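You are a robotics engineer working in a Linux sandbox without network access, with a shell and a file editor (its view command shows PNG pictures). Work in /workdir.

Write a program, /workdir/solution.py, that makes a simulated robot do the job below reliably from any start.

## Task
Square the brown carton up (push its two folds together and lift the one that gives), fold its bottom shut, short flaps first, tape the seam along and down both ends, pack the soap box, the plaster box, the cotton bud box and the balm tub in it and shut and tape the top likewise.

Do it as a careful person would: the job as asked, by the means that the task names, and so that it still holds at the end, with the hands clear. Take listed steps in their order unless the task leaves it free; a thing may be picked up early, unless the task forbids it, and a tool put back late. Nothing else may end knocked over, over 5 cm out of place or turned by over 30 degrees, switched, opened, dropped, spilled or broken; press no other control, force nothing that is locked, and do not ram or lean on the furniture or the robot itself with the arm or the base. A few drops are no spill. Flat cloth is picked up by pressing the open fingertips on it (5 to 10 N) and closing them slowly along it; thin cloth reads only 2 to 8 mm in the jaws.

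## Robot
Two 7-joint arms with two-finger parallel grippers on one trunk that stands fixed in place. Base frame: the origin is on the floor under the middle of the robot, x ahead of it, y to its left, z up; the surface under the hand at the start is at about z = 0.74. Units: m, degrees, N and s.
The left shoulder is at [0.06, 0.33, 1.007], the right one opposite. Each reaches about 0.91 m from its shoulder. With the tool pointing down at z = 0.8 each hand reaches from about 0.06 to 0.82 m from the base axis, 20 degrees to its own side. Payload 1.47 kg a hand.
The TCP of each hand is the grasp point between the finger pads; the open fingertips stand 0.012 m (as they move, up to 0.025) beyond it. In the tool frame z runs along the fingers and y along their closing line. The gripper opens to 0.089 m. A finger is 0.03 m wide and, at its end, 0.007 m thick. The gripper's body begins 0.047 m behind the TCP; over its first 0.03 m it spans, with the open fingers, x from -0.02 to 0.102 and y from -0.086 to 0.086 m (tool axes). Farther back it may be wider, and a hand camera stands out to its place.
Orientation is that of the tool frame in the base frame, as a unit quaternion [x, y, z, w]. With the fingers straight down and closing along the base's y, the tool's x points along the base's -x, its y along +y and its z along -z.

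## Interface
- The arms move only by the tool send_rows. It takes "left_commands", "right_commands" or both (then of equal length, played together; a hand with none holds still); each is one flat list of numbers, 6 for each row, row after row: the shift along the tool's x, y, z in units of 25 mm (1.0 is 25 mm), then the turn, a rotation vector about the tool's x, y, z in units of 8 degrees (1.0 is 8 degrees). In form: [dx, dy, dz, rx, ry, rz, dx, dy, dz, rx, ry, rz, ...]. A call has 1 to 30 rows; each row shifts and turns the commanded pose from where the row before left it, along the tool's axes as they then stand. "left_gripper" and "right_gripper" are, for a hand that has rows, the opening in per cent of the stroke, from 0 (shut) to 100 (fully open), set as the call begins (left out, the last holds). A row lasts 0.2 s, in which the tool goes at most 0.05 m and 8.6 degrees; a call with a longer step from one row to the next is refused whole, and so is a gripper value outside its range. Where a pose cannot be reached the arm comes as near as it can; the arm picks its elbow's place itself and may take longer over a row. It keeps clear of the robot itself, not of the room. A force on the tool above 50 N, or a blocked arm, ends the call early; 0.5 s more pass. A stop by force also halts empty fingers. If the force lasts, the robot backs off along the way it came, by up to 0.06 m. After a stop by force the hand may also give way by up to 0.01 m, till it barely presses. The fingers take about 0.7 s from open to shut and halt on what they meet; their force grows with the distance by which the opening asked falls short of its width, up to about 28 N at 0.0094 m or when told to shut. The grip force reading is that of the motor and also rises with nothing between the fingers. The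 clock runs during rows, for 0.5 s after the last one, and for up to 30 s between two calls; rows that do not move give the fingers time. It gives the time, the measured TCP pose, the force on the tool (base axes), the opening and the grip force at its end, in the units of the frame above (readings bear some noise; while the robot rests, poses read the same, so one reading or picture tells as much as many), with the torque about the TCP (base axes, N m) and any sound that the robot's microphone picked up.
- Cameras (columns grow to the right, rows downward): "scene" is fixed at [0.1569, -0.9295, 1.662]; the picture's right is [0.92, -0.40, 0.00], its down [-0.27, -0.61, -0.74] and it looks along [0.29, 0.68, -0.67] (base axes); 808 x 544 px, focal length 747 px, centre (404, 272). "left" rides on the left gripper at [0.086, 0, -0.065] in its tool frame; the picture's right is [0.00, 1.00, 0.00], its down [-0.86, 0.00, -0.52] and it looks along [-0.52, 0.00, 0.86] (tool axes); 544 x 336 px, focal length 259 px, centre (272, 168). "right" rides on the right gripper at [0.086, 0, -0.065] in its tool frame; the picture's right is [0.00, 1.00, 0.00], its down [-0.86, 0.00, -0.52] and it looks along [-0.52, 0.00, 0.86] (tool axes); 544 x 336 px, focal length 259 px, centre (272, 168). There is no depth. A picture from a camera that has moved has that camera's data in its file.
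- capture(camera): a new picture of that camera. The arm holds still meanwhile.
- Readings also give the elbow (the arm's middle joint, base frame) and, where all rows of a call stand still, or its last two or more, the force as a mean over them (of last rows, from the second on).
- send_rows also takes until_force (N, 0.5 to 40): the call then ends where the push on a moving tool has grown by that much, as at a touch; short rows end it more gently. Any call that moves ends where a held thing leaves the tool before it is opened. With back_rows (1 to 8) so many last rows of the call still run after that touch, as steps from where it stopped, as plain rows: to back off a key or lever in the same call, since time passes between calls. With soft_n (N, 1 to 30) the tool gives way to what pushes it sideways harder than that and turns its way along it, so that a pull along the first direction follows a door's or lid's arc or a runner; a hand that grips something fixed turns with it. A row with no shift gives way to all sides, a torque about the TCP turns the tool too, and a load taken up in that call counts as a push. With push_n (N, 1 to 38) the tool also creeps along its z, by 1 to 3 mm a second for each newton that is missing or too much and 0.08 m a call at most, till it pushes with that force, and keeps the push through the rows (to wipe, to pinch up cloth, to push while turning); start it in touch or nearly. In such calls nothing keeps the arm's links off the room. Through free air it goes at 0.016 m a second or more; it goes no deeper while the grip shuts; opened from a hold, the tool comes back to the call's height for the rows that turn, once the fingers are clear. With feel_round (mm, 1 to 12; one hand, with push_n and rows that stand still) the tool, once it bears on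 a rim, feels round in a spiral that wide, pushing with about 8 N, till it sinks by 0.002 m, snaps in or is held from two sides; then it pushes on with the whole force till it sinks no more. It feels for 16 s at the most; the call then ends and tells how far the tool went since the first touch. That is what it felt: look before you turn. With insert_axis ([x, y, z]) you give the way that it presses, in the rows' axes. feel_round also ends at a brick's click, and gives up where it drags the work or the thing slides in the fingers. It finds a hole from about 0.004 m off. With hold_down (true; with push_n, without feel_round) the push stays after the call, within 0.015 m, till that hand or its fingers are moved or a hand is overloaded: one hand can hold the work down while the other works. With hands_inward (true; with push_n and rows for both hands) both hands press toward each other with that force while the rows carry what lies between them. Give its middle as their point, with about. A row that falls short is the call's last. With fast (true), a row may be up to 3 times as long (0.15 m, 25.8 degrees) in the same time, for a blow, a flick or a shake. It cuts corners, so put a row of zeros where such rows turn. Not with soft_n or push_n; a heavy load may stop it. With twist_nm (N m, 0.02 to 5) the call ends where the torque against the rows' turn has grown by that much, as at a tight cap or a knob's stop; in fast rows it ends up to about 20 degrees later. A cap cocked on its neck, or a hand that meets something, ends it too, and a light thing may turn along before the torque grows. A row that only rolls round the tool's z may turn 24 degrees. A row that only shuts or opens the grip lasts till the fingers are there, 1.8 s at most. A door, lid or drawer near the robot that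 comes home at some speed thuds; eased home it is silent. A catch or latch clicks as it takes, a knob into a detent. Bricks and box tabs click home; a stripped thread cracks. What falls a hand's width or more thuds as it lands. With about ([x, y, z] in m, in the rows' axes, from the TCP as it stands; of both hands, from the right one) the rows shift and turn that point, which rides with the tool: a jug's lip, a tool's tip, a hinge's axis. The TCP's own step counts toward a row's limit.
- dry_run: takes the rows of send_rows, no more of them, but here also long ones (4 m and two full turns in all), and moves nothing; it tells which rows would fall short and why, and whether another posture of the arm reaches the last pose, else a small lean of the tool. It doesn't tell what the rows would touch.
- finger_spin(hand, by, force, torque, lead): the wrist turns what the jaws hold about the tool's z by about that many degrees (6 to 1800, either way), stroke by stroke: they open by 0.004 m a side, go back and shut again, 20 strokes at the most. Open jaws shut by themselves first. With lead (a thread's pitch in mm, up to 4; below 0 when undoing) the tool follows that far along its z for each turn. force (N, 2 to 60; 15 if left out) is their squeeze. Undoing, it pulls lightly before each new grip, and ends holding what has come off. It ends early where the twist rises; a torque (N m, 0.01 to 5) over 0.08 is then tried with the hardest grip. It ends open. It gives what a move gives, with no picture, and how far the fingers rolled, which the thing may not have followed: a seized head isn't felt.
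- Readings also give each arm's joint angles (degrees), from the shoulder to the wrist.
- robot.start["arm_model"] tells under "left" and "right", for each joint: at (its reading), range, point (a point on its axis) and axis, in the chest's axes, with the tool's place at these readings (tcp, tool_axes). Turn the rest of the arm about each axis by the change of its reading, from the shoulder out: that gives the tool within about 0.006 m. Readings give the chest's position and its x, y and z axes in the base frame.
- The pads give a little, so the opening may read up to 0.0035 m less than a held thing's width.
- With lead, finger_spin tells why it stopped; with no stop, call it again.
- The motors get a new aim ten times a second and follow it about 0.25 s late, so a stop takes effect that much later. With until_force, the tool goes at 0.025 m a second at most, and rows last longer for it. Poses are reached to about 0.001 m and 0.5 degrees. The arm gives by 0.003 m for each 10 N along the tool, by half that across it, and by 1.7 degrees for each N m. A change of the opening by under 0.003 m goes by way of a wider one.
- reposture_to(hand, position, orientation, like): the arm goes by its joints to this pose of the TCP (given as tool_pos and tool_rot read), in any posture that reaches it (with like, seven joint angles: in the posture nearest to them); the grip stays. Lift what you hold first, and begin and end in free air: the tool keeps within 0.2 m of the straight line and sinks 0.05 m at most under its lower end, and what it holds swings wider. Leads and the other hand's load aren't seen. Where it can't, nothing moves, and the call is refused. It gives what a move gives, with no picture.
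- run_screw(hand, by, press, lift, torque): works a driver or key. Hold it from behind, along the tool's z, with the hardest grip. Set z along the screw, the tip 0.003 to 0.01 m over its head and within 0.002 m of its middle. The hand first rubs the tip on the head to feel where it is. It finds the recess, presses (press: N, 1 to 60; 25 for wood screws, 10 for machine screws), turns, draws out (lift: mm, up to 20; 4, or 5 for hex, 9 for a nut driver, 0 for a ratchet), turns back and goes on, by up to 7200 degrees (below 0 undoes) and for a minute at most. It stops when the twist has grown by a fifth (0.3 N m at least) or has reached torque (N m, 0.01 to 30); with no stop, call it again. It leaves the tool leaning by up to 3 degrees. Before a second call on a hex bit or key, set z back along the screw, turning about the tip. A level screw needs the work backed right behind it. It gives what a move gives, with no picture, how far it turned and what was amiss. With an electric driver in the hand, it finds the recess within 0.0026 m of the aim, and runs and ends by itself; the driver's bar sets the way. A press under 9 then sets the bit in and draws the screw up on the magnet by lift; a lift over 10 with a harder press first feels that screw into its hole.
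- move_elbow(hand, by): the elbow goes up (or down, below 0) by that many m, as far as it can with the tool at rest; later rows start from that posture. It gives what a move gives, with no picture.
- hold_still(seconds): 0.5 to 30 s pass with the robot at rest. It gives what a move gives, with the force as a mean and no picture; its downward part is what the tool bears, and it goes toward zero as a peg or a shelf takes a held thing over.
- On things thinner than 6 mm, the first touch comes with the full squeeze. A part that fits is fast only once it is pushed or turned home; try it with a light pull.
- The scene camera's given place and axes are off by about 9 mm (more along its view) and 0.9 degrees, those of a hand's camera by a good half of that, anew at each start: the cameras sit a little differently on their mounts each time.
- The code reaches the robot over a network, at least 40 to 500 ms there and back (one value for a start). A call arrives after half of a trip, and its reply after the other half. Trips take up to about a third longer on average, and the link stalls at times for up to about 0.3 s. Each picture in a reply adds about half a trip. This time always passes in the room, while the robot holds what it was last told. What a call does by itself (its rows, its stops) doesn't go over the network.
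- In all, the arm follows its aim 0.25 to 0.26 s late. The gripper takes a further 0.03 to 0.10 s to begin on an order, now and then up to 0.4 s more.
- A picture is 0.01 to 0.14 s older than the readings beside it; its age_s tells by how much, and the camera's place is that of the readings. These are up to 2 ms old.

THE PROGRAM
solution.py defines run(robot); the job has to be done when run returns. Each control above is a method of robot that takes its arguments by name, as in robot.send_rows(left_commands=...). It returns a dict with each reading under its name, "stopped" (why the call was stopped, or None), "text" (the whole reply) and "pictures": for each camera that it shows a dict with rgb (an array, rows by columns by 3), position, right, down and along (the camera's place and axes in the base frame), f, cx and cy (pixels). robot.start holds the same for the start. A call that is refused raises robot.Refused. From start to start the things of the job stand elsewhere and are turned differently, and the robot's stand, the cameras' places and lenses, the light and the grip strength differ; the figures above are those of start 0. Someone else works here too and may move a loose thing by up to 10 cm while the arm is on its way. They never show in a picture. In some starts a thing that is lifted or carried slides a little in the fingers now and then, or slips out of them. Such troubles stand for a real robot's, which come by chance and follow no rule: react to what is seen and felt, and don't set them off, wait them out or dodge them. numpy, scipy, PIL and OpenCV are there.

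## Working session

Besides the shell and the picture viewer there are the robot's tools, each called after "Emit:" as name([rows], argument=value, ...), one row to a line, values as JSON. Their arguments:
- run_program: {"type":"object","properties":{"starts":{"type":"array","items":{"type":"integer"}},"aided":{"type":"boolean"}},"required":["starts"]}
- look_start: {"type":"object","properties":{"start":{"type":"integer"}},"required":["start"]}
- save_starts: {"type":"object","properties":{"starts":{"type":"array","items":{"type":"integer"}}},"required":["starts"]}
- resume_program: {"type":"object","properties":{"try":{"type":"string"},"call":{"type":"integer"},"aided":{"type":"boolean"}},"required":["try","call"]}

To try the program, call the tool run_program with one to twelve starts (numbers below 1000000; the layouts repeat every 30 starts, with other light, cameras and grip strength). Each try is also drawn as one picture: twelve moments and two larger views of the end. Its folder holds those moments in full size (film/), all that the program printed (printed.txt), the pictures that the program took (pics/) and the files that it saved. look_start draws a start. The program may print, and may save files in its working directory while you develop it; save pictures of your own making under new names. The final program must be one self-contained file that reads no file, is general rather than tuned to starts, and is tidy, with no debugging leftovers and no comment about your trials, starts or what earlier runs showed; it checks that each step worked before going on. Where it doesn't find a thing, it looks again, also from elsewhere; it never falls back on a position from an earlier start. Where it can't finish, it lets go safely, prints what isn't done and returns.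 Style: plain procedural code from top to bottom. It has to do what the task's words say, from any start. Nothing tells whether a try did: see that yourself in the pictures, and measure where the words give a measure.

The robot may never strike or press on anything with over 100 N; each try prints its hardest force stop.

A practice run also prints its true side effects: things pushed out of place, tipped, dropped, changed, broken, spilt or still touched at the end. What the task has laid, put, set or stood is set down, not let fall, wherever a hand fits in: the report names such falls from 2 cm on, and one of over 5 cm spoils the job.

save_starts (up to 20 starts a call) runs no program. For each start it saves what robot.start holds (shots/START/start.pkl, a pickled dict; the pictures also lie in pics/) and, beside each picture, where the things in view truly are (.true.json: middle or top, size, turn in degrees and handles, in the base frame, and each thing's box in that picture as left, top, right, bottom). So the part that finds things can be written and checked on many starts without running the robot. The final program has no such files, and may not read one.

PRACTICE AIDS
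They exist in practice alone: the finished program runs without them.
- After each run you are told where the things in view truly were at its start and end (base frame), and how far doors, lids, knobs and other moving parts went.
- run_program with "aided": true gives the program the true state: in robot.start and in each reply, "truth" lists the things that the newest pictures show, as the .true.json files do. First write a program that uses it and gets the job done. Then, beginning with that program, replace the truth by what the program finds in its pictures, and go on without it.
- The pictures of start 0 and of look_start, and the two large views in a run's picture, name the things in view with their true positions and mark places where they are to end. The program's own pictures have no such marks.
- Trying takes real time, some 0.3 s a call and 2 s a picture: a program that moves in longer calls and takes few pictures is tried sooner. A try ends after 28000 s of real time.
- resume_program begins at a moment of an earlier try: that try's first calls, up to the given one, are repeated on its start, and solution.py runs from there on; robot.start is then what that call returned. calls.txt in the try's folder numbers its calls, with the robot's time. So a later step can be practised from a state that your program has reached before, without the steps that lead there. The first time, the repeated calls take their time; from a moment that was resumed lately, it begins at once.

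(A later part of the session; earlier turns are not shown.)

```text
start 208: the program ran to its end; ended at 1161 s after 499 calls; force stops 0; side effects: none; picture: runs/072_start208/film.png
truly, at the start (base frame, m): soap box middle [0.52, 0.339, 0.761], turned 68.0 degrees; brown carton inside top [0.376, -0.005, 0.818], turned -90.0 degrees; plaster box middle [0.553, 0.423, 0.759], turned 68.0 degrees; cotton bud box middle [0.407, 0.384, 0.763], turned 68.0 degrees; balm tub middle [0.44, 0.468, 0.762], turned 68.0 degrees; goods board middle [0.479, 0.404, 0.744], turned 68.0 degrees; brown carton left wall middle [0.421, 0.03, 0.748], turned to 2.0 degrees (shut 90.0, open 0.0); brown carton left top flap middle [0.506, 0.03, 0.748], turned to 0.0 degrees (shut 90.0, open 0.0); brown carton front top flap middle [0.51, -0.005, 0.742], turned to 0.0 degrees (shut 90.0, open 0.0); brown carton left bottom flap middle [0.336, 0.03, 0.748], turned to 0.0 degrees (shut 90.0, open 0.0); brown carton front bottom flap middle [0.332, -0.005, 0.742], turned to 0.0 degrees (shut 90.0, open 0.0); brown carton back wall middle [0.421, -0.155, 0.751], turned to 178.0 degrees (shut 90.0, open 0.0); brown carton back top flap middle [0.51, -0.155, 0.751], turned to 0.0 degrees (shut 90.0, open 0.0); leaflet middle [0.711, -0.072, 0.873], turned -88.0 degrees; brown carton back bottom flap middle [0.332, -0.155, 0.751], turned to 0.0 degrees (shut 90.0, open 0.0); brown carton right wall middle [0.421, -0.19, 0.744], turned to 2.0 degrees (shut 90.0, open 0.0)
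truly, at the end (base frame, m): brown carton middle [0.481, -0.091, 0.792], turned -93.0 degrees; brown carton right top flap middle [0.401, -0.161, 0.839], turned to 90.0 degrees (shut 90.0, open 0.0); brown carton left top flap middle [0.407, -0.014, 0.839], turned to 90.0 degrees (shut 90.0, open 0.0); brown carton right wall middle [0.399, -0.199, 0.792], turned to 89.7 degrees (shut 90.0, open 0.0); brown carton left wall middle [0.409, 0.024, 0.792], turned to 89.7 degrees (shut 90.0, open 0.0); red tape gun middle [0.481, -0.411, 0.769], turned 9.0 degrees; brown carton back top flap middle [0.365, -0.086, 0.843], turned to 90.3 degrees (shut 90.0, open 0.0); brown carton front top flap middle [0.443, -0.089, 0.843], turned to 90.3 degrees (shut 90.0, open 0.0); brown carton back wall middle [0.327, -0.084, 0.792], turned to 90.3 degrees (shut 90.0, open 0.0); goods board middle [0.479, 0.404, 0.744], turned 68.0 degrees; leaflet middle [0.711, -0.072, 0.873], turned -88.0 degrees
truly, parts that move: brown carton left wall turns from 90 (shut) to 0 (open) degrees: 2 at the start, 2 to 135 on the way, 89.7 at the end; brown carton left top flap turns from 90 (shut) to 0 (open) degrees: 0 at the start, 0 to 137.2 on the way, 90 at the end; brown carton front top flap turns from 90 (shut) to 0 (open) degrees: 0 at the start, -2.7 to 90.3 on the way, 90.3 at the end; brown carton left bottom flap turns from 90 (shut) to 0 (open) degrees: 0 at the start, 0 to 142.1 on the way, 89.7 at the end; brown carton front bottom flap turns from 90 (shut) to 0 (open) degrees: 0 at the start, 0 to 90.3 on the way, 90 at the end; brown carton back wall turns from 90 (shut) to 0 (open) degrees: 178 at the start, 45 to 178 on the way, 90.3 at the end; brown carton back top flap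 turns from 90 (shut) to 0 (open) degrees: 0 at the start, -4.7 to 90.3 on the way, 90.3 at the end; brown carton back bottom flap turns from 90 (shut) to 0 (open) degrees: 0 at the start, 0 to 90.3 on the way, 90 at the end

start 209: the program ran to its end; ended at 1005 s after 504 calls; force stops 0; side effects: none; picture: runs/072_start209/film.png
truly, at the start (base frame, m): brown carton middle [0.521, -0.005, 0.742], turned -90.0 degrees; soap box middle [0.572, 0.305, 0.761], turned 82.0 degrees; brown carton inside top [0.476, -0.005, 0.818], turned -90.0 degrees; plaster box middle [0.585, 0.395, 0.759], turned 82.0 degrees; cotton bud box middle [0.452, 0.322, 0.763], turned 82.0 degrees; balm tub middle [0.464, 0.411, 0.762], turned 82.0 degrees; brown carton front bottom flap middle [0.432, -0.005, 0.742], turned to 0.0 degrees (shut 90.0, open 0.0); brown carton left bottom flap middle [0.436, 0.03, 0.748], turned to 0.0 degrees (shut 90.0, open 0.0); brown carton left wall middle [0.521, 0.03, 0.748], turned to 2.0 degrees (shut 90.0, open 0.0); brown carton back bottom flap middle [0.432, -0.155, 0.751], turned to 0.0 degrees (shut 90.0, open 0.0); brown carton back wall middle [0.521, -0.155, 0.751], turned to 178.0 degrees (shut 90.0, open 0.0); brown carton right bottom flap middle [0.436, -0.19, 0.744], turned to -0.0 degrees (shut 90.0, open 0.0); brown carton right wall middle [0.521, -0.19, 0.744], turned to 2.0 degrees (shut 90.0, open 0.0); brown carton left top flap middle [0.606, 0.03, 0.748], turned to 0.0 degrees (shut 90.0, open 0.0); brown carton front top flap middle [0.61, -0.005, 0.742], turned to 0.0 degrees (shut 90.0, open 0.0); brown carton back top flap middle [0.61, -0.155, 0.751], turned to 0.0 degrees (shut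 90.0, open 0.0)
truly, at the end (base frame, m): brown carton middle [0.513, -0.09, 0.792], turned -91.0 degrees; brown carton right top flap middle [0.435, -0.163, 0.839], turned to 90.0 degrees (shut 90.0, open 0.0); brown carton left top flap middle [0.437, -0.015, 0.839], turned to 90.0 degrees (shut 90.0, open 0.0); brown carton right wall middle [0.434, -0.201, 0.792], turned to 89.7 degrees (shut 90.0, open 0.0); brown carton left wall middle [0.438, 0.023, 0.792], turned to 89.7 degrees (shut 90.0, open 0.0); brown carton back top flap middle [0.397, -0.089, 0.843], turned to 90.3 degrees (shut 90.0, open 0.0); brown carton front top flap middle [0.475, -0.089, 0.843], turned to 90.3 degrees (shut 90.0, open 0.0); red tape gun middle [0.541, -0.422, 0.769], turned 13.0 degrees; brown carton back wall middle [0.359, -0.088, 0.792], turned to 90.3 degrees (shut 90.0, open 0.0); goods board middle [0.517, 0.358, 0.744], turned 82.0 degrees
truly, parts that move: brown carton front bottom flap turns from 90 (shut) to 0 (open) degrees: 0 at the start, 0 to 90.3 on the way, 90 at the end; brown carton left bottom flap turns from 90 (shut) to 0 (open) degrees: 0 at the start, 0 to 140.7 on the way, 89.7 at the end; brown carton left wall turns from 90 (shut) to 0 (open) degrees: 2 at the start, 2 to 135 on the way, 89.7 at the end; brown carton back bottom flap turns from 90 (shut) to 0 (open) degrees: 0 at the start, 0 to 90.3 on the way, 90 at the end; brown carton back wall turns from 90 (shut) to 0 (open) degrees: 178 at the start, 45 to 178 on the way, 90.3 at the end; brown carton right bottom flap turns from 90 (shut) to 0 (open) degrees: -0 at the start, -0 to 141.8 on the way, 89.7 at the end; brown carton right wall turns from 90 (shut) to 0 (open) degrees: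 2 at the start, 2 to 135 on the way, 89.7 at the end; brown carton left top flap turns from 90 (shut) to 0 (open) degrees: 0 at the start, 0 to 138.1 on the way, 90 at the end

start 210: the program ran to its end; ended at 1065 s after 510 calls; force stops 0; side effects: none; picture: runs/072_start210/film.png
truly, at the start (base frame, m): brown carton middle [0.421, -0.005, 0.742], turned -90.0 degrees; soap box middle [0.374, 0.305, 0.761], turned -90.0 degrees; brown carton inside top [0.376, -0.005, 0.818], turned -90.0 degrees; plaster box middle [0.374, 0.215, 0.759], turned -90.0 degrees; cotton bud box middle [0.496, 0.305, 0.763], turned -90.0 degrees; balm tub middle [0.496, 0.215, 0.762], turned -90.0 degrees; brown carton back wall middle [0.421, -0.155, 0.751], turned to 178.0 degrees (shut 90.0, open 0.0); brown carton back top flap middle [0.51, -0.155, 0.751], turned to 0.0 degrees (shut 90.0, open 0.0); brown carton right wall middle [0.421, -0.19, 0.744], turned to 2.0 degrees (shut 90.0, open 0.0); brown carton right top flap middle [0.506, -0.19, 0.744], turned to -0.0 degrees (shut 90.0, open 0.0); brown carton back bottom flap middle [0.332, -0.155, 0.751], turned to 0.0 degrees (shut 90.0, open 0.0); brown carton front top flap middle [0.51, -0.005, 0.742], turned to 0.0 degrees (shut 90.0, open 0.0); goods board middle [0.436, 0.26, 0.744], turned -90.0 degrees; brown carton left wall middle [0.421, 0.03, 0.748], turned to 2.0 degrees (shut 90.0, open 0.0); brown carton left top flap middle [0.506, 0.03, 0.748], turned to 0.0 degrees (shut 90.0, open 0.0); brown carton right bottom flap middle [0.336, -0.19, 0.744], turned to -0.0 degrees (shut 90.0, open 0.0)
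truly, at the end (base frame, m): brown carton middle [0.489, -0.089, 0.792], turned -89.0 degrees; brown carton right top flap middle [0.413, -0.165, 0.839], turned to 90.0 degrees (shut 90.0, open 0.0); brown carton left top flap middle [0.411, -0.017, 0.839], turned to 90.0 degrees (shut 90.0, open 0.0); brown carton right wall middle [0.414, -0.203, 0.792], turned to 89.6 degrees (shut 90.0, open 0.0); brown carton left wall middle [0.41, 0.021, 0.792], turned to 89.6 degrees (shut 90.0, open 0.0); red tape gun middle [0.438, -0.402, 0.769], turned -4.0 degrees; brown carton back top flap middle [0.373, -0.092, 0.843], turned to 90.3 degrees (shut 90.0, open 0.0); brown carton front top flap middle [0.451, -0.09, 0.843], turned to 90.3 degrees (shut 90.0, open 0.0); goods board middle [0.436, 0.26, 0.744], turned -90.0 degrees; brown carton back wall middle [0.335, -0.093, 0.792], turned to 90.4 degrees (shut 90.0, open 0.0); leaflet middle [0.785, -0.142, 0.873], turned -88.0 degrees
truly, parts that move: brown carton back wall turns from 90 (shut) to 0 (open) degrees: 178 at the start, 45 to 178 on the way, 90.4 at the end; brown carton back top flap turns from 90 (shut) to 0 (open) degrees: 0 at the start, -2.9 to 90.3 on the way, 90.3 at the end; brown carton right wall turns from 90 (shut) to 0 (open) degrees: 2 at the start, 2 to 135 on the way, 89.6 at the end; brown carton right top flap turns from 90 (shut) to 0 (open) degrees: -0 at the start, -0 to 137.4 on the way, 90 at the end; brown carton back bottom flap turns from 90 (shut) to 0 (open) degrees: 0 at the start, -1.5 to 90.3 on the way, 90 at the end; brown carton front top flap turns from 90 (shut) to 0 (open) degrees: 0 at the start, -2.8 to 90.3 on the way, 90.3 at the end; brown carton left wall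 turns from 90 (shut) to 0 (open) degrees: 2 at the start, 2 to 135 on the way, 89.6 at the end; brown carton left top flap turns from 90 (shut) to 0 (open) degrees: 0 at the start, 0 to 138.6 on the way, 90 at the end

start 211: the program ran to its end; ended at 772 s after 339 calls; force stops 0; side effects: none; picture: runs/072_start211/film.png
truly, at the start (base frame, m): brown carton middle [0.371, -0.055, 0.742], turned -90.0 degrees; soap box middle [0.554, 0.271, 0.761], turned 85.0 degrees; brown carton inside top [0.326, -0.055, 0.818], turned -90.0 degrees; plaster box middle [0.563, 0.361, 0.759], turned 85.0 degrees; cotton bud box middle [0.433, 0.283, 0.763], turned 85.0 degrees; balm tub middle [0.441, 0.373, 0.762], turned 85.0 degrees; brown carton left top flap middle [0.456, -0.02, 0.748], turned to 0.0 degrees (shut 90.0, open 0.0); brown carton front top flap middle [0.46, -0.055, 0.742], turned to 0.0 degrees (shut 90.0, open 0.0); goods board middle [0.497, 0.322, 0.744], turned 85.0 degrees; brown carton left wall middle [0.371, -0.02, 0.748], turned to 2.0 degrees (shut 90.0, open 0.0); brown carton back top flap middle [0.46, -0.205, 0.751], turned to 0.0 degrees (shut 90.0, open 0.0); brown carton back wall middle [0.371, -0.205, 0.751], turned to 178.0 degrees (shut 90.0, open 0.0); leaflet middle [0.705, -0.127, 0.873], turned -95.0 degrees; brown carton left bottom flap middle [0.286, -0.02, 0.748], turned to 0.0 degrees (shut 90.0, open 0.0); brown carton front bottom flap middle [0.282, -0.055, 0.742], turned to 0.0 degrees (shut 90.0, open 0.0); brown carton back bottom flap middle [0.282, -0.205, 0.751], turned to 0.0 degrees (shut 90.0, open 0.0)
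truly, at the end (base frame, m): brown carton middle [0.331, -0.126, 0.866], turned -91.0 degrees; soap box middle [0.554, 0.271, 0.761], turned 85.0 degrees; brown carton inside top [0.408, -0.128, 0.911], turned -91.0 degrees; plaster box middle [0.563, 0.361, 0.759], turned 85.0 degrees; cotton bud box middle [0.433, 0.283, 0.763], turned 85.0 degrees; balm tub middle [0.441, 0.373, 0.762], turned 85.0 degrees; brown carton right bottom flap middle [0.407, -0.205, 0.913], turned to 90.0 degrees (shut 90.0, open 0.0); brown carton right wall middle [0.405, -0.243, 0.866], turned to 87.5 degrees (shut 90.0, open 0.0); brown carton back bottom flap middle [0.446, -0.136, 0.917], turned to 90.3 degrees (shut 90.0, open 0.0); brown carton front bottom flap middle [0.369, -0.127, 0.917], turned to 90.3 degrees (shut 90.0, open 0.0); brown carton back wall middle [0.484, -0.136, 0.866], turned to 92.5 degrees (shut 90.0, open 0.0); brown carton right top flap middle [0.405, -0.243, 0.782], turned to -0.0 degrees (shut 90.0, open 0.0); red tape gun middle [0.609, -0.3, 0.767], turned -85.0 degrees; goods board middle [0.497, 0.322, 0.744], turned 85.0 degrees; brown carton left bottom flap middle [0.408, -0.058, 0.913], turned to 90.0 degrees (shut 90.0, open 0.0); brown carton back top flap middle [0.483, -0.136, 0.778], turned to 1.4 degrees (shut 90.0, open 0.0)
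truly, parts that move: brown carton left top flap turns from 90 (shut) to 0 (open) degrees: 0 at the start, 0 to 0 on the way, 0 at the end; brown carton front top flap turns from 90 (shut) to 0 (open) degrees: 0 at the start, -2.5 to 0.6 on the way, 0.4 at the end; brown carton left wall turns from 90 (shut) to 0 (open) degrees: 2 at the start, 2 to 135 on the way, 87.5 at the end; brown carton back top flap turns from 90 (shut) to 0 (open) degrees: 0 at the start, -0.3 to 5 on the way, 1.4 at the end; brown carton back wall turns from 90 (shut) to 0 (open) degrees: 178 at the start, 45 to 178 on the way, 92.5 at the end; brown carton left bottom flap turns from 90 (shut) to 0 (open) degrees: 0 at the start, 0 to 142.8 on the way, 90 at the end; brown carton front bottom flap turns from 90 (shut) to 0 (open) degrees: 0 at the start, 0 to 90.3 on the way, 90.3 at the end; brown carton back bottom flap turns from 90 (shut) to 0 (open) degrees: 0 at the start, 0 to 90.3 on the way, 90.3 at the end
Trouble: a thing slipped out of the right hand
Trouble: the hand finds no room beside the stray thing
Trouble: the hand finds no room beside the stray thing
Trouble: the hand finds no room beside the stray thing
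Trouble: the hand finds no room beside the stray thing
Trouble: the hand finds no room beside the stray thing
Trouble: the hand finds no room beside the stray thing
Trouble: the hand finds no room beside the stray thing
Trouble: the hand finds no room beside the stray thing
Trouble: the hand finds no room beside the stray thing
Not done: shut and tape the bottom, lay it on its side, stand it upright, pack the soap box, pack the plaster box, pack the cotton bud box, pack the balm tub, fold the top's short flaps, shut and tape the top

start 212: the program ran to its end; ended at 1077 s after 529 calls; force stops 0; side effects: none; picture: runs/072_start212/film.png
truly, at the start (base frame, m): brown carton middle [0.421, -0.055, 0.742], turned -90.0 degrees; soap box middle [0.441, 0.281, 0.761], turned 59.0 degrees; brown carton inside top [0.376, -0.055, 0.818], turned -90.0 degrees; plaster box middle [0.488, 0.358, 0.759], turned 59.0 degrees; cotton bud box middle [0.337, 0.344, 0.763], turned 59.0 degrees; balm tub middle [0.383, 0.421, 0.762], turned 59.0 degrees; brown carton left wall middle [0.421, -0.02, 0.748], turned to 2.0 degrees (shut 90.0, open 0.0); brown carton left bottom flap middle [0.336, -0.02, 0.748], turned to 0.0 degrees (shut 90.0, open 0.0); brown carton front bottom flap middle [0.332, -0.055, 0.742], turned to 0.0 degrees (shut 90.0, open 0.0); brown carton left top flap middle [0.506, -0.02, 0.748], turned to 0.0 degrees (shut 90.0, open 0.0); brown carton front top flap middle [0.51, -0.055, 0.742], turned to 0.0 degrees (shut 90.0, open 0.0); goods board middle [0.411, 0.351, 0.744], turned 59.0 degrees; brown carton back wall middle [0.421, -0.205, 0.751], turned to 178.0 degrees (shut 90.0, open 0.0); brown carton back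 bottom flap middle [0.332, -0.205, 0.751], turned to 0.0 degrees (shut 90.0, open 0.0); brown carton back top flap middle [0.51, -0.205, 0.751], turned to 0.0 degrees (shut 90.0, open 0.0); brown carton right wall middle [0.421, -0.24, 0.744], turned to 2.0 degrees (shut 90.0, open 0.0)
truly, at the end (base frame, m): brown carton middle [0.489, -0.097, 0.792], turned -95.0 degrees; brown carton right top flap middle [0.406, -0.164, 0.839], turned to 90.0 degrees (shut 90.0, open 0.0); brown carton left top flap middle [0.419, -0.017, 0.839], turned to 90.0 degrees (shut 90.0, open 0.0); brown carton right wall middle [0.403, -0.202, 0.792], turned to 89.7 degrees (shut 90.0, open 0.0); brown carton left wall middle [0.422, 0.021, 0.792], turned to 89.7 degrees (shut 90.0, open 0.0); brown carton back top flap middle [0.374, -0.088, 0.843], turned to 90.3 degrees (shut 90.0, open 0.0); brown carton front top flap middle [0.451, -0.094, 0.843], turned to 90.3 degrees (shut 90.0, open 0.0); red tape gun middle [0.483, -0.462, 0.769], turned 3.0 degrees; brown carton back wall middle [0.336, -0.084, 0.792], turned to 90.3 degrees (shut 90.0, open 0.0); goods board middle [0.411, 0.351, 0.744], turned 59.0 degrees; leaflet middle [0.795, -0.18, 0.873], turned -93.0 degrees
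truly, parts that move: brown carton left wall turns from 90 (shut) to 0 (open) degrees: 2 at the start, 2 to 135 on the way, 89.7 at the end; brown carton left bottom flap turns from 90 (shut) to 0 (open) degrees: 0 at the start, 0 to 140.8 on the way, 89.7 at the end; brown carton front bottom flap turns from 90 (shut) to 0 (open) degrees: 0 at the start, 0 to 90.3 on the way, 90 at the end; brown carton left top flap turns from 90 (shut) to 0 (open) degrees: 0 at the start, 0 to 137 on the way, 90 at the end; brown carton front top flap turns from 90 (shut) to 0 (open) degrees: 0 at the start, -2.7 to 90.3 on the way, 90.3 at the end; brown carton back wall turns from 90 (shut) to 0 (open) degrees: 178 at the start, 45 to 178 on the way, 90.3 at the end; brown carton back bottom flap turns from 90 (shut) to 0 (open) degrees: 0 at the start, 0 to 90.3 on the way, 90 at the end; brown carton back top flap turns from 90 (shut) to 0 (open) degrees: 0 at the start, -3 to 90.3 on the way, 90.3 at the end
Trouble: the fingers did not get the plaster box

start 213: the program ran to its end; ended at 1088 s after 505 calls; force stops 0; side effects: none; picture: runs/072_start213/film.png
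truly, at the start (base frame, m): brown carton middle [0.371, -0.055, 0.742], turned -90.0 degrees; soap box middle [0.428, 0.356, 0.761], turned -95.0 degrees; brown carton inside top [0.326, -0.055, 0.818], turned -90.0 degrees; plaster box middle [0.421, 0.266, 0.759], turned -95.0 degrees; cotton bud box middle [0.549, 0.346, 0.763], turned -95.0 degrees; balm tub middle [0.542, 0.257, 0.762], turned -95.0 degrees; brown carton left wall middle [0.371, -0.02, 0.748], turned to 2.0 degrees (shut 90.0, open 0.0); goods board middle [0.486, 0.306, 0.744], turned -95.0 degrees; brown carton left top flap middle [0.456, -0.02, 0.748], turned to 0.0 degrees (shut 90.0, open 0.0); brown carton front top flap middle [0.46, -0.055, 0.742], turned to 0.0 degrees (shut 90.0, open 0.0); brown carton left bottom flap middle [0.286, -0.02, 0.748], turned to 0.0 degrees (shut 90.0, open 0.0); brown carton front bottom flap middle [0.282, -0.055, 0.742], turned to 0.0 degrees (shut 90.0, open 0.0); brown carton back wall middle [0.371, -0.205, 0.751], turned to 178.0 degrees (shut 90.0, open 0.0); brown carton back top flap middle [0.46, -0.205, 0.751], turned to 0.0 degrees (shut 90.0, open 0.0); brown carton back bottom flap middle [0.282, -0.205, 0.751], turned to 0.0 degrees (shut 90.0, open 0.0); brown carton right wall middle [0.371, -0.24, 0.744], turned to 2.0 degrees (shut 90.0, open 0.0)
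truly, at the end (base frame, m): brown carton middle [0.489, -0.09, 0.792], turned -91.0 degrees; brown carton right top flap middle [0.411, -0.162, 0.839], turned to 90.0 degrees (shut 90.0, open 0.0); brown carton left top flap middle [0.414, -0.014, 0.839], turned to 90.0 degrees (shut 90.0, open 0.0); brown carton right wall middle [0.41, -0.2, 0.792], turned to 89.7 degrees (shut 90.0, open 0.0); brown carton left wall middle [0.415, 0.024, 0.792], turned to 89.7 degrees (shut 90.0, open 0.0); red tape gun middle [0.475, -0.453, 0.769], turned -4.0 degrees; brown carton back top flap middle [0.374, -0.087, 0.843], turned to 90.3 degrees (shut 90.0, open 0.0); brown carton front top flap middle [0.451, -0.089, 0.843], turned to 90.3 degrees (shut 90.0, open 0.0); goods board middle [0.486, 0.306, 0.744], turned -95.0 degrees; brown carton back wall middle [0.336, -0.086, 0.792], turned to 90.3 degrees (shut 90.0, open 0.0); leaflet middle [0.736, -0.127, 0.873], turned -97.0 degrees
truly, parts that move: brown carton left wall turns from 90 (shut) to 0 (open) degrees: 2 at the start, 2 to 135 on the way, 89.7 at the end; brown carton left top flap turns from 90 (shut) to 0 (open) degrees: 0 at the start, 0 to 137.5 on the way, 90 at the end; brown carton front top flap turns from 90 (shut) to 0 (open) degrees: 0 at the start, -2.1 to 90.3 on the way, 90.3 at the end; brown carton left bottom flap turns from 90 (shut) to 0 (open) degrees: 0 at the start, 0 to 141.6 on the way, 89.7 at the end; brown carton front bottom flap turns from 90 (shut) to 0 (open) degrees: 0 at the start, 0 to 90.3 on the way, 90 at the end; brown carton back wall turns from 90 (shut) to 0 (open) degrees: 178 at the start, 45 to 178 on the way, 90.3 at the end; brown carton back top flap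 turns from 90 (shut) to 0 (open) degrees: 0 at the start, -3.2 to 90.3 on the way, 90.3 at the end; brown carton back bottom flap turns from 90 (shut) to 0 (open) degrees: 0 at the start, 0 to 90.3 on the way, 90 at the end

start 214: the program ran to its end; ended at 1012 s after 513 calls; force stops 0; side effects: none; picture: runs/072_start214/film.png
truly, at the start (base frame, m): brown carton middle [0.571, -0.055, 0.742], turned -90.0 degrees; soap box middle [0.521, 0.261, 0.761], turned -91.0 degrees; brown carton inside top [0.526, -0.055, 0.818], turned -90.0 degrees; plaster box middle [0.52, 0.171, 0.759], turned -91.0 degrees; cotton bud box middle [0.643, 0.26, 0.763], turned -91.0 degrees; balm tub middle [0.642, 0.17, 0.762], turned -91.0 degrees; brown carton back bottom flap middle [0.482, -0.205, 0.751], turned to 0.0 degrees (shut 90.0, open 0.0); brown carton back wall middle [0.571, -0.205, 0.751], turned to 178.0 degrees (shut 90.0, open 0.0); brown carton back top flap middle [0.66, -0.205, 0.751], turned to 0.0 degrees (shut 90.0, open 0.0); brown carton front bottom flap middle [0.482, -0.055, 0.742], turned to 0.0 degrees (shut 90.0, open 0.0); brown carton left bottom flap middle [0.486, -0.02, 0.748], turned to 0.0 degrees (shut 90.0, open 0.0); brown carton left wall middle [0.571, -0.02, 0.748], turned to 2.0 degrees (shut 90.0, open 0.0); brown carton front top flap middle [0.66, -0.055, 0.742], turned to 0.0 degrees (shut 90.0, open 0.0); brown carton left top flap middle [0.656, -0.02, 0.748], turned to 0.0 degrees (shut 90.0, open 0.0); goods board middle [0.583, 0.215, 0.744], turned -91.0 degrees; red tape gun middle [0.621, -0.47, 0.769], turned 14.0 degrees
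truly, at the end (base frame, m): brown carton middle [0.562, -0.093, 0.792], turned -92.0 degrees; brown carton left top flap middle [0.489, -0.017, 0.839], turned to 90.0 degrees (shut 90.0, open 0.0); brown carton right top flap middle [0.482, -0.164, 0.839], turned to 90.0 degrees (shut 90.0, open 0.0); brown carton left wall middle [0.49, 0.021, 0.792], turned to 89.7 degrees (shut 90.0, open 0.0); brown carton right wall middle [0.481, -0.202, 0.792], turned to 89.7 degrees (shut 90.0, open 0.0); goods board middle [0.583, 0.215, 0.744], turned -91.0 degrees; brown carton back top flap middle [0.447, -0.089, 0.843], turned to 90.3 degrees (shut 90.0, open 0.0); brown carton front top flap middle [0.524, -0.092, 0.843], turned to 90.3 degrees (shut 90.0, open 0.0); brown carton back wall middle [0.409, -0.087, 0.792], turned to 90.3 degrees (shut 90.0, open 0.0); red tape gun middle [0.625, -0.469, 0.769], turned 13.0 degrees
truly, parts that move: brown carton back bottom flap turns from 90 (shut) to 0 (open) degrees: 0 at the start, 0 to 90.3 on the way, 90 at the end; brown carton back wall turns from 90 (shut) to 0 (open) degrees: 178 at the start, 45 to 178 on the way, 90.3 at the end; brown carton back top flap turns from 90 (shut) to 0 (open) degrees: 0 at the start, -3.6 to 90.3 on the way, 90.3 at the end; brown carton front bottom flap turns from 90 (shut) to 0 (open) degrees: 0 at the start, 0 to 90.3 on the way, 90 at the end; brown carton left bottom flap turns from 90 (shut) to 0 (open) degrees: 0 at the start, 0 to 141.6 on the way, 89.7 at the end; brown carton left wall turns from 90 (shut) to 0 (open) degrees: 2 at the start, 2 to 135 on the way, 89.7 at the end; brown carton front top flap turns from 90 (shut) to 0 (open) degrees: 0 at the start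, -2.9 to 90.3 on the way, 90.3 at the end; brown carton left top flap turns from 90 (shut) to 0 (open) degrees: 0 at the start, 0 to 136.4 on the way, 90 at the end

start 215: the program ran to its end; ended at 1330 s after 672 calls; force stops 0; side effects: none; picture: runs/072_start215/film.png
truly, at the start (base frame, m): brown carton middle [0.571, -0.005, 0.742], turned -90.0 degrees; soap box middle [0.524, 0.305, 0.761], turned -90.0 degrees; brown carton inside top [0.526, -0.005, 0.818], turned -90.0 degrees; plaster box middle [0.524, 0.215, 0.759], turned -90.0 degrees; cotton bud box middle [0.646, 0.305, 0.763], turned -90.0 degrees; balm tub middle [0.646, 0.215, 0.762], turned -90.0 degrees; brown carton back bottom flap middle [0.482, -0.155, 0.751], turned to 0.0 degrees (shut 90.0, open 0.0); goods board middle [0.586, 0.26, 0.744], turned -90.0 degrees; brown carton back wall middle [0.571, -0.155, 0.751], turned to 178.0 degrees (shut 90.0, open 0.0); brown carton front bottom flap middle [0.482, -0.005, 0.742], turned to 0.0 degrees (shut 90.0, open 0.0); brown carton left bottom flap middle [0.486, 0.03, 0.748], turned to 0.0 degrees (shut 90.0, open 0.0); brown carton left wall middle [0.571, 0.03, 0.748], turned to 2.0 degrees (shut 90.0, open 0.0); brown carton back top flap middle [0.66, -0.155, 0.751], turned to 0.0 degrees (shut 90.0, open 0.0); brown carton front top flap middle [0.66, -0.005, 0.742], turned to 0.0 degrees (shut 90.0, open 0.0); brown carton left top flap middle [0.656, 0.03, 0.748], turned to 0.0 degrees (shut 90.0, open 0.0); red tape gun middle [0.642, -0.423, 0.769], turned 8.0 degrees
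truly, at the end (base frame, m): brown carton middle [0.568, -0.091, 0.792], turned -91.0 degrees; brown carton right top flap middle [0.49, -0.163, 0.839], turned to 90.0 degrees (shut 90.0, open 0.0); brown carton left top flap middle [0.493, -0.016, 0.839], turned to 90.0 degrees (shut 90.0, open 0.0); brown carton right wall middle [0.489, -0.201, 0.792], turned to 89.9 degrees (shut 90.0, open 0.0); brown carton left wall middle [0.494, 0.023, 0.792], turned to 89.9 degrees (shut 90.0, open 0.0); brown carton back top flap middle [0.453, -0.089, 0.843], turned to 90.3 degrees (shut 90.0, open 0.0); brown carton front top flap middle [0.53, -0.09, 0.843], turned to 90.3 degrees (shut 90.0, open 0.0); goods board middle [0.586, 0.26, 0.744], turned -90.0 degrees; red tape gun middle [0.634, -0.426, 0.769], turned 7.0 degrees; brown carton back wall middle [0.415, -0.088, 0.792], turned to 90.1 degrees (shut 90.0, open 0.0)
truly, parts that move: brown carton back bottom flap turns from 90 (shut) to 0 (open) degrees: 0 at the start, 0 to 90.3 on the way, 90 at the end; brown carton back wall turns from 90 (shut) to 0 (open) degrees: 178 at the start, 45 to 178 on the way, 90.1 at the end; brown carton front bottom flap turns from 90 (shut) to 0 (open) degrees: 0 at the start, 0 to 90.3 on the way, 90 at the end; brown carton left bottom flap turns from 90 (shut) to 0 (open) degrees: 0 at the start, 0 to 140.9 on the way, 89.7 at the end; brown carton left wall turns from 90 (shut) to 0 (open) degrees: 2 at the start, 2 to 135 on the way, 89.9 at the end; brown carton back top flap turns from 90 (shut) to 0 (open) degrees: 0 at the start, -3.2 to 90.3 on the way, 90.3 at the end; brown carton front top flap turns from 90 (shut) to 0 (open) degrees: 0 at the start, -2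 to 90.3 on the way, 90.3 at the end; brown carton left top flap turns from 90 (shut) to 0 (open) degrees: 0 at the start, 0 to 137.4 on the way, 90 at the end
Trouble: the tape gun does not hang in the fingers as it should
Trouble: a thing slipped out of the right hand
Trouble: the tape gun does not hang in the fingers as it should

start 216: the program ran to its end; ended at 1060 s after 505 calls; force stops 0; side effects: none; picture: runs/072_start216/film.png
truly, at the start (base frame, m): brown carton middle [0.471, -0.055, 0.742], turned -90.0 degrees; soap box middle [0.424, 0.255, 0.761], turned -90.0 degrees; brown carton inside top [0.426, -0.055, 0.818], turned -90.0 degrees; plaster box middle [0.424, 0.165, 0.759], turned -90.0 degrees; cotton bud box middle [0.546, 0.255, 0.763], turned -90.0 degrees; balm tub middle [0.546, 0.165, 0.762], turned -90.0 degrees; brown carton back wall middle [0.471, -0.205, 0.751], turned to 178.0 degrees (shut 90.0, open 0.0); goods board middle [0.486, 0.21, 0.744], turned -90.0 degrees; brown carton back bottom flap middle [0.382, -0.205, 0.751], turned to 0.0 degrees (shut 90.0, open 0.0); brown carton front bottom flap middle [0.382, -0.055, 0.742], turned to 0.0 degrees (shut 90.0, open 0.0); brown carton back top flap middle [0.56, -0.205, 0.751], turned to 0.0 degrees (shut 90.0, open 0.0); brown carton left wall middle [0.471, -0.02, 0.748], turned to 2.0 degrees (shut 90.0, open 0.0); brown carton left bottom flap middle [0.386, -0.02, 0.748], turned to 0.0 degrees (shut 90.0, open 0.0); brown carton front top flap middle [0.56, -0.055, 0.742], turned to 0.0 degrees (shut 90.0, open 0.0); brown carton left top flap middle [0.556, -0.02, 0.748], turned to 0.0 degrees (shut 90.0, open 0.0); leaflet middle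 [0.809, -0.116, 0.873], turned -97.0 degrees
truly, at the end (base frame, m): brown carton middle [0.493, -0.09, 0.792], turned -91.0 degrees; brown carton right top flap middle [0.414, -0.162, 0.839], turned to 90.0 degrees (shut 90.0, open 0.0); brown carton left top flap middle [0.417, -0.015, 0.839], turned to 90.0 degrees (shut 90.0, open 0.0); brown carton right wall middle [0.414, -0.2, 0.792], turned to 89.9 degrees (shut 90.0, open 0.0); brown carton left wall middle [0.418, 0.023, 0.792], turned to 89.9 degrees (shut 90.0, open 0.0); goods board middle [0.486, 0.21, 0.744], turned -90.0 degrees; brown carton back top flap middle [0.377, -0.088, 0.843], turned to 90.3 degrees (shut 90.0, open 0.0); brown carton front top flap middle [0.454, -0.089, 0.843], turned to 90.3 degrees (shut 90.0, open 0.0); red tape gun middle [0.529, -0.471, 0.769], turned 15.0 degrees; brown carton back wall middle [0.339, -0.087, 0.792], turned to 90.1 degrees (shut 90.0, open 0.0)
truly, parts that move: brown carton back wall turns from 90 (shut) to 0 (open) degrees: 178 at the start, 45 to 178 on the way, 90.1 at the end; brown carton back bottom flap turns from 90 (shut) to 0 (open) degrees: 0 at the start, 0 to 90.3 on the way, 90 at the end; brown carton front bottom flap turns from 90 (shut) to 0 (open) degrees: 0 at the start, 0 to 90.3 on the way, 90 at the end; brown carton back top flap turns from 90 (shut) to 0 (open) degrees: 0 at the start, -3.7 to 90.3 on the way, 90.3 at the end; brown carton left wall turns from 90 (shut) to 0 (open) degrees: 2 at the start, 2 to 135 on the way, 89.9 at the end; brown carton left bottom flap turns from 90 (shut) to 0 (open) degrees: 0 at the start, 0 to 140.9 on the way, 89.7 at the end; brown carton front top flap turns from 90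 (shut) to 0 (open) degrees: 0 at the start, -2.2 to 90.3 on the way, 90.3 at the end; brown carton left top flap turns from 90 (shut) to 0 (open) degrees: 0 at the start, 0 to 137.4 on the way, 90 at the end
```

```bash
cd /workdir && mkdir -p old/src_072 && cp src/*.py old/src_072/ && cp solution.py old/final_072.py && cat src/d_mend.py
```

```text
# ---------------------------------------------------------------- putting things right

def let_go():
    """Draw the hands back, put down what they hold, and lift them clear."""
    S.update({hand: measured(hand) for hand in HANDS})
    for hand in ("right", "left"):
        joints = reading(hand, "joint angles")
        if abs(joints[6]) > 172:
            # A wrist at the end of its roll keeps the arm from following.
            go({hand: (S[hand][0], forward(hand, np.r_[joints[:6], 0.92 * joints[6]])[1])}, spin=3)
        if not S["way out"][hand] and S[hand][0][2] < 1.0:
            shift(hand, 0.035 * (Z if hand in S["holding"] else -S[hand][1][:, 2]), step=0.01)
        while S["way out"][hand]:
            go({hand: S["way out"][hand].pop()}, step=0.012, spin=3)
    rise(["left"])
    for hand, (least, taken_at) in list(S["holding"].items()):
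        if taken_at:
            go({hand: shifted(taken_at, Z * 0.22)}, step=0.03, spin=6)
            go({hand: shifted(taken_at, Z * 0.08)}, step=0.03)
            go({hand: taken_at}, until_force=4)
            release(hand, least + 0.025)
        else:
            return_gun()
    rise(height=1.06)


def find_carton():
    """Look for the carton from above, in any stance and with its flaps at any fold that a broken-off step may leave."""
    box = S["box"]
    others = [{"angle": angle} for angle in (2.0, 35.0, 65.0, 90.0) if box["stance"] == "lying"]
    others += [{"stance": stance} for stance in STANCES if box["angle"] > 70]
    others += [folded(box, short, short, long, long) for short, long in ((0, 0), (85, 0), (85, 50), (90, 90))]
    for ahead, reach in ((0, 0.09), (0.1, 0.18), (-0.08, 0.18)):
        views = [look_down(hand, box["mid"][0] + ahead, box["mid"][1] + 0.2 * SIDES[hand]) for hand in HANDS]
        found = carton_in(views, [nudge_box({**box, **other}, np.zeros(8)) for other in [{}] + others], 45, reach)
        if found:
            S["box"] = found
            return
    raise Trouble("the carton is not to be seen")


def look_twice(hand, spot):
    """Two views of a spot on the table, from places where the carton does not hide it."""
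    box, views = S["box"], []
    target = np.array([np.clip(spot[0], 0.3, 0.7), spot[1], TABLE + 0.03])
    ahead, along = (target - box["mid"]) @ box["v"], (target - box["mid"]) @ box["u"]
    if abs(ahead) < HALF_W and abs(along) < HALF_L:
        middle, aside = (target + box["mid"]) / 2, 0.06 * box["u"]
    elif abs(along) - HALF_L > abs(ahead) - HALF_W:
        middle, aside = target + 0.04 * np.sign(along) * box["u"], 0.08 * box["v"]
    else:
        middle, aside = target + 0.04 * np.sign(ahead) * box["v"], 0.08 * box["u"]
    out = (middle - shoulder(hand)) * [1, 1, 0]
    x, y, _ = middle - unit(out) * max(0, norm(out) - 0.57)
    if y < S["shelf"][1] + 0.15:
        x = min(x, S["shelf"][0] - 0.05 - abs(aside[0]))
    for side in (1, -1):
        eye = np.array([max(x, 0.38 + abs(aside[0])), y, TABLE + 0.46]) + side * aside
        with suppress(S["robot"].Refused):
            swing(hand, off_shelf(camera_pose(target, target - eye, norm(target - eye), -X)), CAMERA_FAR)
        views.append(photo(hand))
    return views


def find_stray(hand, name, near):
    """Look for a thing that may lie anyhow: first where it was lost, then all round the carton, and at last from right above it."""
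    tilts = [turn(Y, pitch) @ turn(X, roll) for pitch, roll in product((0, 25, 50, -20), range(0, 360, 45))]
    (x, y, z), other = S["box"]["mid"], HANDS[hand == "left"]
    swing(other, (np.array([0.35, 0.42 * SIDES[other], 1.06]), tool_axes(-Z, X)), CAMERA_FAR)
    grip(hand, STROKE)
    spots, thing = [near, (x + 0.1, y + 0.15), (x + 0.1, y - 0.15), (x, y + 0.3 * SIDES[hand]), (x - 0.11, y)], None
    while spots:
        spot, glimpse = spots.pop(0), thing
        views = S["views"] = look_twice(hand, spot)
        if name in GOODS:
            thing = good_in(views, name) or good_in(views[::-1], name)
        else:
            floors = product(views, (TABLE, z + HALF_H))
            thing = gun_in(views, [guess for view, floor in floors for guess in gun_guesses(view, tilts, floor)])
        if glimpse or thing and norm(thing[0][:2] - spot[:2]) < 0.04:
            return thing or glimpse
        if thing:
            spots.insert(0, thing[0])
    raise Trouble("the %s is not to be seen" % name)


def distances(points):
    """How far each of the points is from the leaflet and the carton."""
    leaflet = points - S["leaflet"]
    gaps = [np.maximum(leaflet @ [-cos(36), 0, sin(36)], np.abs(leaflet[:, 1]) - 0.27)]
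    for part in carton_shape(S["box"]):
        edges = part[[4, 2, 1]] - part[0]
        gaps.append(np.linalg.norm(points - part[0] - np.clip((points - part[0]) @ edges.T / (edges ** 2).sum(1), 0, 1) @ edges, axis=1))
    return np.min(gaps, 0)


def room(poses, width):
    """How far a hand that is this wide open stays from the table, the leaflet and the carton."""
    half = [(x, width / 2 + 0.003, z, 0.005) for x in (-0.011, 0.011) for z in (0.018, 0.0)]
    half += [(0, width / 2 + 0.015, -0.035, 0.014), (0, 0.04 + 0.38 * width, -0.055, 0.012), (0, 0.028, -0.07, 0.026), (0, 0.022, -0.105, 0.033)]
    balls = np.vstack([half, np.array(half) * [1, -1, 1, 1], [(0, 0, -0.15, 0.043), (-0.042, 0, -0.106, 0.022), (0.095, 0, -0.086, 0.025)]])
    at = np.vstack([position + balls[:, :3] @ axes.T for position, axes in poses])
    return (np.minimum(distances(at), at[:, 2] - TABLE) - np.tile(balls[:, 3], len(poses))).min()


def reachable(hand, poses):
    """Whether the arm can go through these poses one after the other."""
    try:
        joints = posture(hand, poses[0], CAMERA_FAR)
        for a, b in zip(poses, poses[1:]):
            for pose in between(a, b, 3):
                joints = solve(hand, pose, joints)
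    except Trouble:
        return False
    return True


def reach_in(hand, points, closings, opening, depth=0.0, leans=lambda fingers: True):
    """Bring the fingertips a depth past the first of the points, closing along one of the lines.

    The hand is as upright as there is room for at all the points. Returns whether there was room."""
    options = []
    for closing, sign, pitch, roll in product(closings, (1, -1), range(-45, 46, 15), range(-30, 31, 10)):
        axes = closing_along(sign * closing, -Z) @ turn(Y, pitch) @ turn(X, roll)
        poses = [place(point, axes, [0, 0, tip_length(opening - 0.02) - depth]) for point in points]
        arms = [norm(position - WRIST * axes[:, 2] - shoulder(hand)) for position, _ in poses]
        if axes[0, 0] > -0.1 and axes[2, 2] < -0.6 and leans(axes[:, 2]) and 0.3 < min(arms) <= max(arms) < 0.68:
            spare = room([shifted(pose, -back * axes[:, 2]) for pose, back in product(poses, (0, 0.03, 0.06, 0.1))], opening)
            if spare > -0.003:
                options.append((2 * abs(roll) + abs(pitch) + 50 * axes[2, 2] - 8000 * min(spare, 0.008), poses))
    for _, poses in sorted(options, key=lambda option: option[0]):
        ready = shifted(poses[0], -0.1 * poses[0][1][:, 2])
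        high = shifted(off_shelf(ready), Z * max(0, 1.02 - ready[0][2]))
        if reachable(hand, [high, ready] + poses):
            swing(hand, high, CAMERA_FAR)
            grip(hand, opening)
            advance(hand, off_shelf(ready), touch)
            advance(hand, ready, touch)
            advance(hand, poses[0], touch, force=6)
            return True
    return False


def seize(hand, point, closings, width, *how):
    """Grip a stray thing of this width and draw it up. Returns whether there was room for the hand."""
    if not reach_in(hand, [point], closings, width + 0.02, *how):
        return False
    grip(hand, 0)
    if abs(reading(hand, "width") - width) > 0.012:
        grip(hand, width + 0.02)
        raise Trouble("the fingers did not get the stray thing")
    S["holding"][hand], S["way out"][hand] = (width - 0.012, S[hand]), []
    shift(hand, -0.1 * S[hand][1][:, 2], step=0.008)
    return True


def shove(hand, parts, middle, goal):
    """Push a stray thing that lies too close to the carton to be gripped into the open, as nearly toward the goal as there is room for."""
    corners, outlines = np.vstack(parts), [cv2.convexHull(np.float32(part[:, :2])) for part in parts]
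    middle = np.array([middle[0], middle[1], TABLE + 0.016])
    for way in sorted((turn(Z, yaw) @ X for yaw in range(0, 360, 15)), key=lambda way: way @ (middle - goal)):
        start, end = middle, middle + 0.05 * way
        while max(cv2.pointPolygonTest(outline, start[:2], True) for outline in outlines) > -0.024:
            start = start - 0.004 * way
        gaps = [distances(corners + far * way).min() for far in (0, 0.03, 0.06, 0.1)]
        if min(gaps) > min(gaps[0], 0.02) - 0.005 and end[0] + 0.05 * way[0] > min(middle[0], S["work"][0]) - 0.01:
            if reach_in(hand, [start, middle, end], [way, np.cross(Z, way)], 0):
                shift(hand, end - start, until_force=12)
                S["way out"][hand] = []
                shift(hand, -0.015 * way, step=0.005)
                shift(hand, -0.1 * S[hand][1][:, 2], step=0.015)
                return rise(height=1.06)
    raise Trouble("the hand finds no room beside the stray thing")


def set_down(hand, spot, end_heading, height, toward=0 * Y):
    """Carry what the hand has seized to a spot, over the carton if need be, and lower it till the fingertips are at about the height.

    A thing that stood on edge is leant toward one side, so that it comes to lie flat."""
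    (start, axes), width, mid = S[hand], reading(hand, "width"), S["box"]["mid"]
    crossing = (start - mid)[1] * np.sign((spot - mid)[1]) < HALF_L + 0.08
    high = np.vstack(carton_shape(S["box"]))[:, 2].max() + 0.17 if crossing else 0.96
    axes = closing_along(axes[:, 1] * [1, 1, 0], axes[:, 2])
    yaw = np.clip(end_heading, -110, 110) - heading(axes)
    leant = Rotation.from_rotvec(np.radians(42) * np.cross(Z, toward)).as_matrix()
    end = place(np.array([spot[0], spot[1], TABLE + height]), leant @ turn(Z, yaw) @ axes, [0, 0, TIP])
    go({hand: off_shelf(S[hand])}, step=0.02)
    for k in (0, 0.5, 1):
        point = (start + (end[0] - start) * k) * [1, 1, 0] + Z * high
        outward = tool_axes(cos(22) * -Z + sin(22) * unit((point - shoulder(hand)) * [1, 1, 0]), turn(Z, yaw * k) @ axes[:, 0])
        go({hand: off_shelf((point, outward))}, step=0.02, spin=5)
    go({hand: shifted(end, Z * 0.13)}, step=0.02, spin=5)
    go({hand: end}, until_force=3)
    go({hand: end}, until_force=5, widths={hand: width - 0.003})
    release(hand, width + 0.025)
    shift(hand, -0.08 * end[1][:, 2], step=0.01)
    rise(height=1.06)


def fetch_gun(near):
    """Bring a tape gun that fell back to its place, the right way up. It is turned over at a free spot beside that place."""
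    home = S["home"]
    free = np.array([S["leaflet"][0] - 0.155, home[0][1] - 0.03, TABLE + GUN_HALF])
    for _ in range(9):
        gun = find_stray("right", "tape gun", near)
        if at_home(gun):
            return
        (nose, across, face), hub, near = gun[1].T, gun[0] + gun[1] @ GUN_HUB, free
        if face[2] < -0.97 and norm(gun[0] - free) < 0.05 and nose[0] < -cos(30):
            lift_gun(level(gun))
            return_gun()
            continue
        if abs(face[2]) > 0.75:
            # The side plate covers the handle's neck where it lies uppermost.
            neck = np.array([-0.05 if face[2] > 0 else -0.062, GUN_GRIP[1], 0])
            if seize("right", gun[0] + gun[1] @ neck, [across], 0.021, 0.01, lambda fingers: fingers @ nose > -0.1):
                goal = home if face[2] > 0 else (free, turn(Y, 180))
                yaw = (heading(goal[1]) - heading(gun[1]) + 180) % 360 - 180
                set_down("right", goal[0] + goal[1] @ neck, heading(S["right"][1]) + yaw, 0.018)
                continue
        elif seize("right", hub, [face], 2 * GUN_HALF, -0.02, lambda fingers: fingers @ nose < 0.5):
            set_down("right", free, 0, 0.05, Y * np.sign(face @ S["right"][1][:, 1]))
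            continue
        shove("right", gun_shape(gun), hub, home[0])
        near = hub
    raise Trouble("the tape gun cannot be brought back")


def fetch_good(name, near):
    """Lay one of the goods that fell flat on a free spot. One that fell into the carton stays there if it lies flat or cannot be gripped."""
    width, _, height = GOODS[name]
    for _ in range(7):
        good = find_stray("left", name, near)
        flat, tall = abs(good[1][2, 2]) > cos(45), np.abs(good[1][2]) @ GOODS[name]
        S["packed"].pop(name, None)
        quarter = min(free_quarters(), key=lambda quarter: -quarter[0] * (good[0] - S["box"]["mid"]) @ S["box"]["u"])
        if in_carton(good) and good[0][2] + tall / 2 < CARTON_FLOOR + height + 0.012:
            S["packed"][name] = quarter
        if name in S["packed"] or handy(name, good):
            return
        if name == "balm tub" and flat:
            closings = [good[1] @ turn(Z, yaw) @ X for yaw in range(0, 180, 30)]
        else:
            closings = [good[1][:, 0 if flat else 2]]
        others = [other[0] for other in (good_in(S["views"][:1], other) for other in GOODS if other != name) if other]
        spots = [S["box"]["mid"] + [x, y, 0] for x, y in product((0.06, 0.11, 0.16), (0.25, 0.31, 0.37, 0.43, 0.49))]
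        near = max(spots, key=lambda spot: min([0.14] + [norm((other - spot)[:2]) for other in others]))
        if seize("left", good[0], closings, width if flat else height, 0.02 - tall / 2):
            set_down("left", near, 0, 0.005, Y * (not flat))
        elif in_carton(good):
            S["packed"][name] = quarter
            return
        else:
            shove("left", good_shape(name, good), good[0], near)
            near = good[0]
    raise Trouble("the %s cannot be brought back" % name)


# ---------------------------------------------------------------- the job

def attempt(step, *arguments):
    """Do a step. Where it goes wrong, put things in order and do it again. Returns whether it was done."""
    for tries in range(10):
        try:
            if tries:
                let_go()
            if tries and "box" in S:
                find_carton()
                if S["astray"] == "tape gun":
                    fetch_gun(S["lost at"])
                elif S["astray"]:
                    fetch_good(S["astray"], S["lost at"])
                S["astray"] = None
                if step is not carry_carton and S["stance"] != "lying" and not in_place(S["box"]):
                    if S["box"]["stance"] != S["stance"]:
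                        raise Trouble("the carton has fallen over")
                    carry_carton(0, 0, S["stance"])
            step(*arguments)
            return True
        except (Trouble, S["robot"].Refused) as trouble:
            print("Trouble:", trouble)
            S["lost at"] = S["right" if S["astray"] == "tape gun" else "left"][0]
    return False


def run(robot):
    S.clear()
    S.update({"robot": robot, "now": robot.start, "heard": [], "white": {}, "holding": {}, "way out": {hand: [] for hand in HANDS},
              "shelf": np.array([2.0, 0, 0]), "astray": None, "stance": "lying", "rolled": False, "strips": [], "packed": {}})
    S.update({hand: measured(hand) for hand in HANDS})
    steps = [("find the carton", survey), ("square the carton", square_up),
             ("stand it bottom up", carry_carton, -10, 80, "bottom up"),
             ("fold the bottom's short flaps", fold_short_flaps), ("shut and tape the bottom", shut_and_tape),
             ("lay it on its side", carry_carton, 80, -10, "lying"), ("stand it upright", carry_carton, 80, -10, "upright"),
             *[("pack the " + name, pack, name) for name in GOODS],
             ("fold the top's short flaps", fold_short_flaps), ("shut and tape the top", shut_and_tape)]
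    while steps and attempt(*steps[0][1:]):
        steps.pop(0)
    if steps:
        print("Not done:", ", ".join(step[0] for step in steps))
        with suppress(Trouble, robot.Refused):
            let_go()
```

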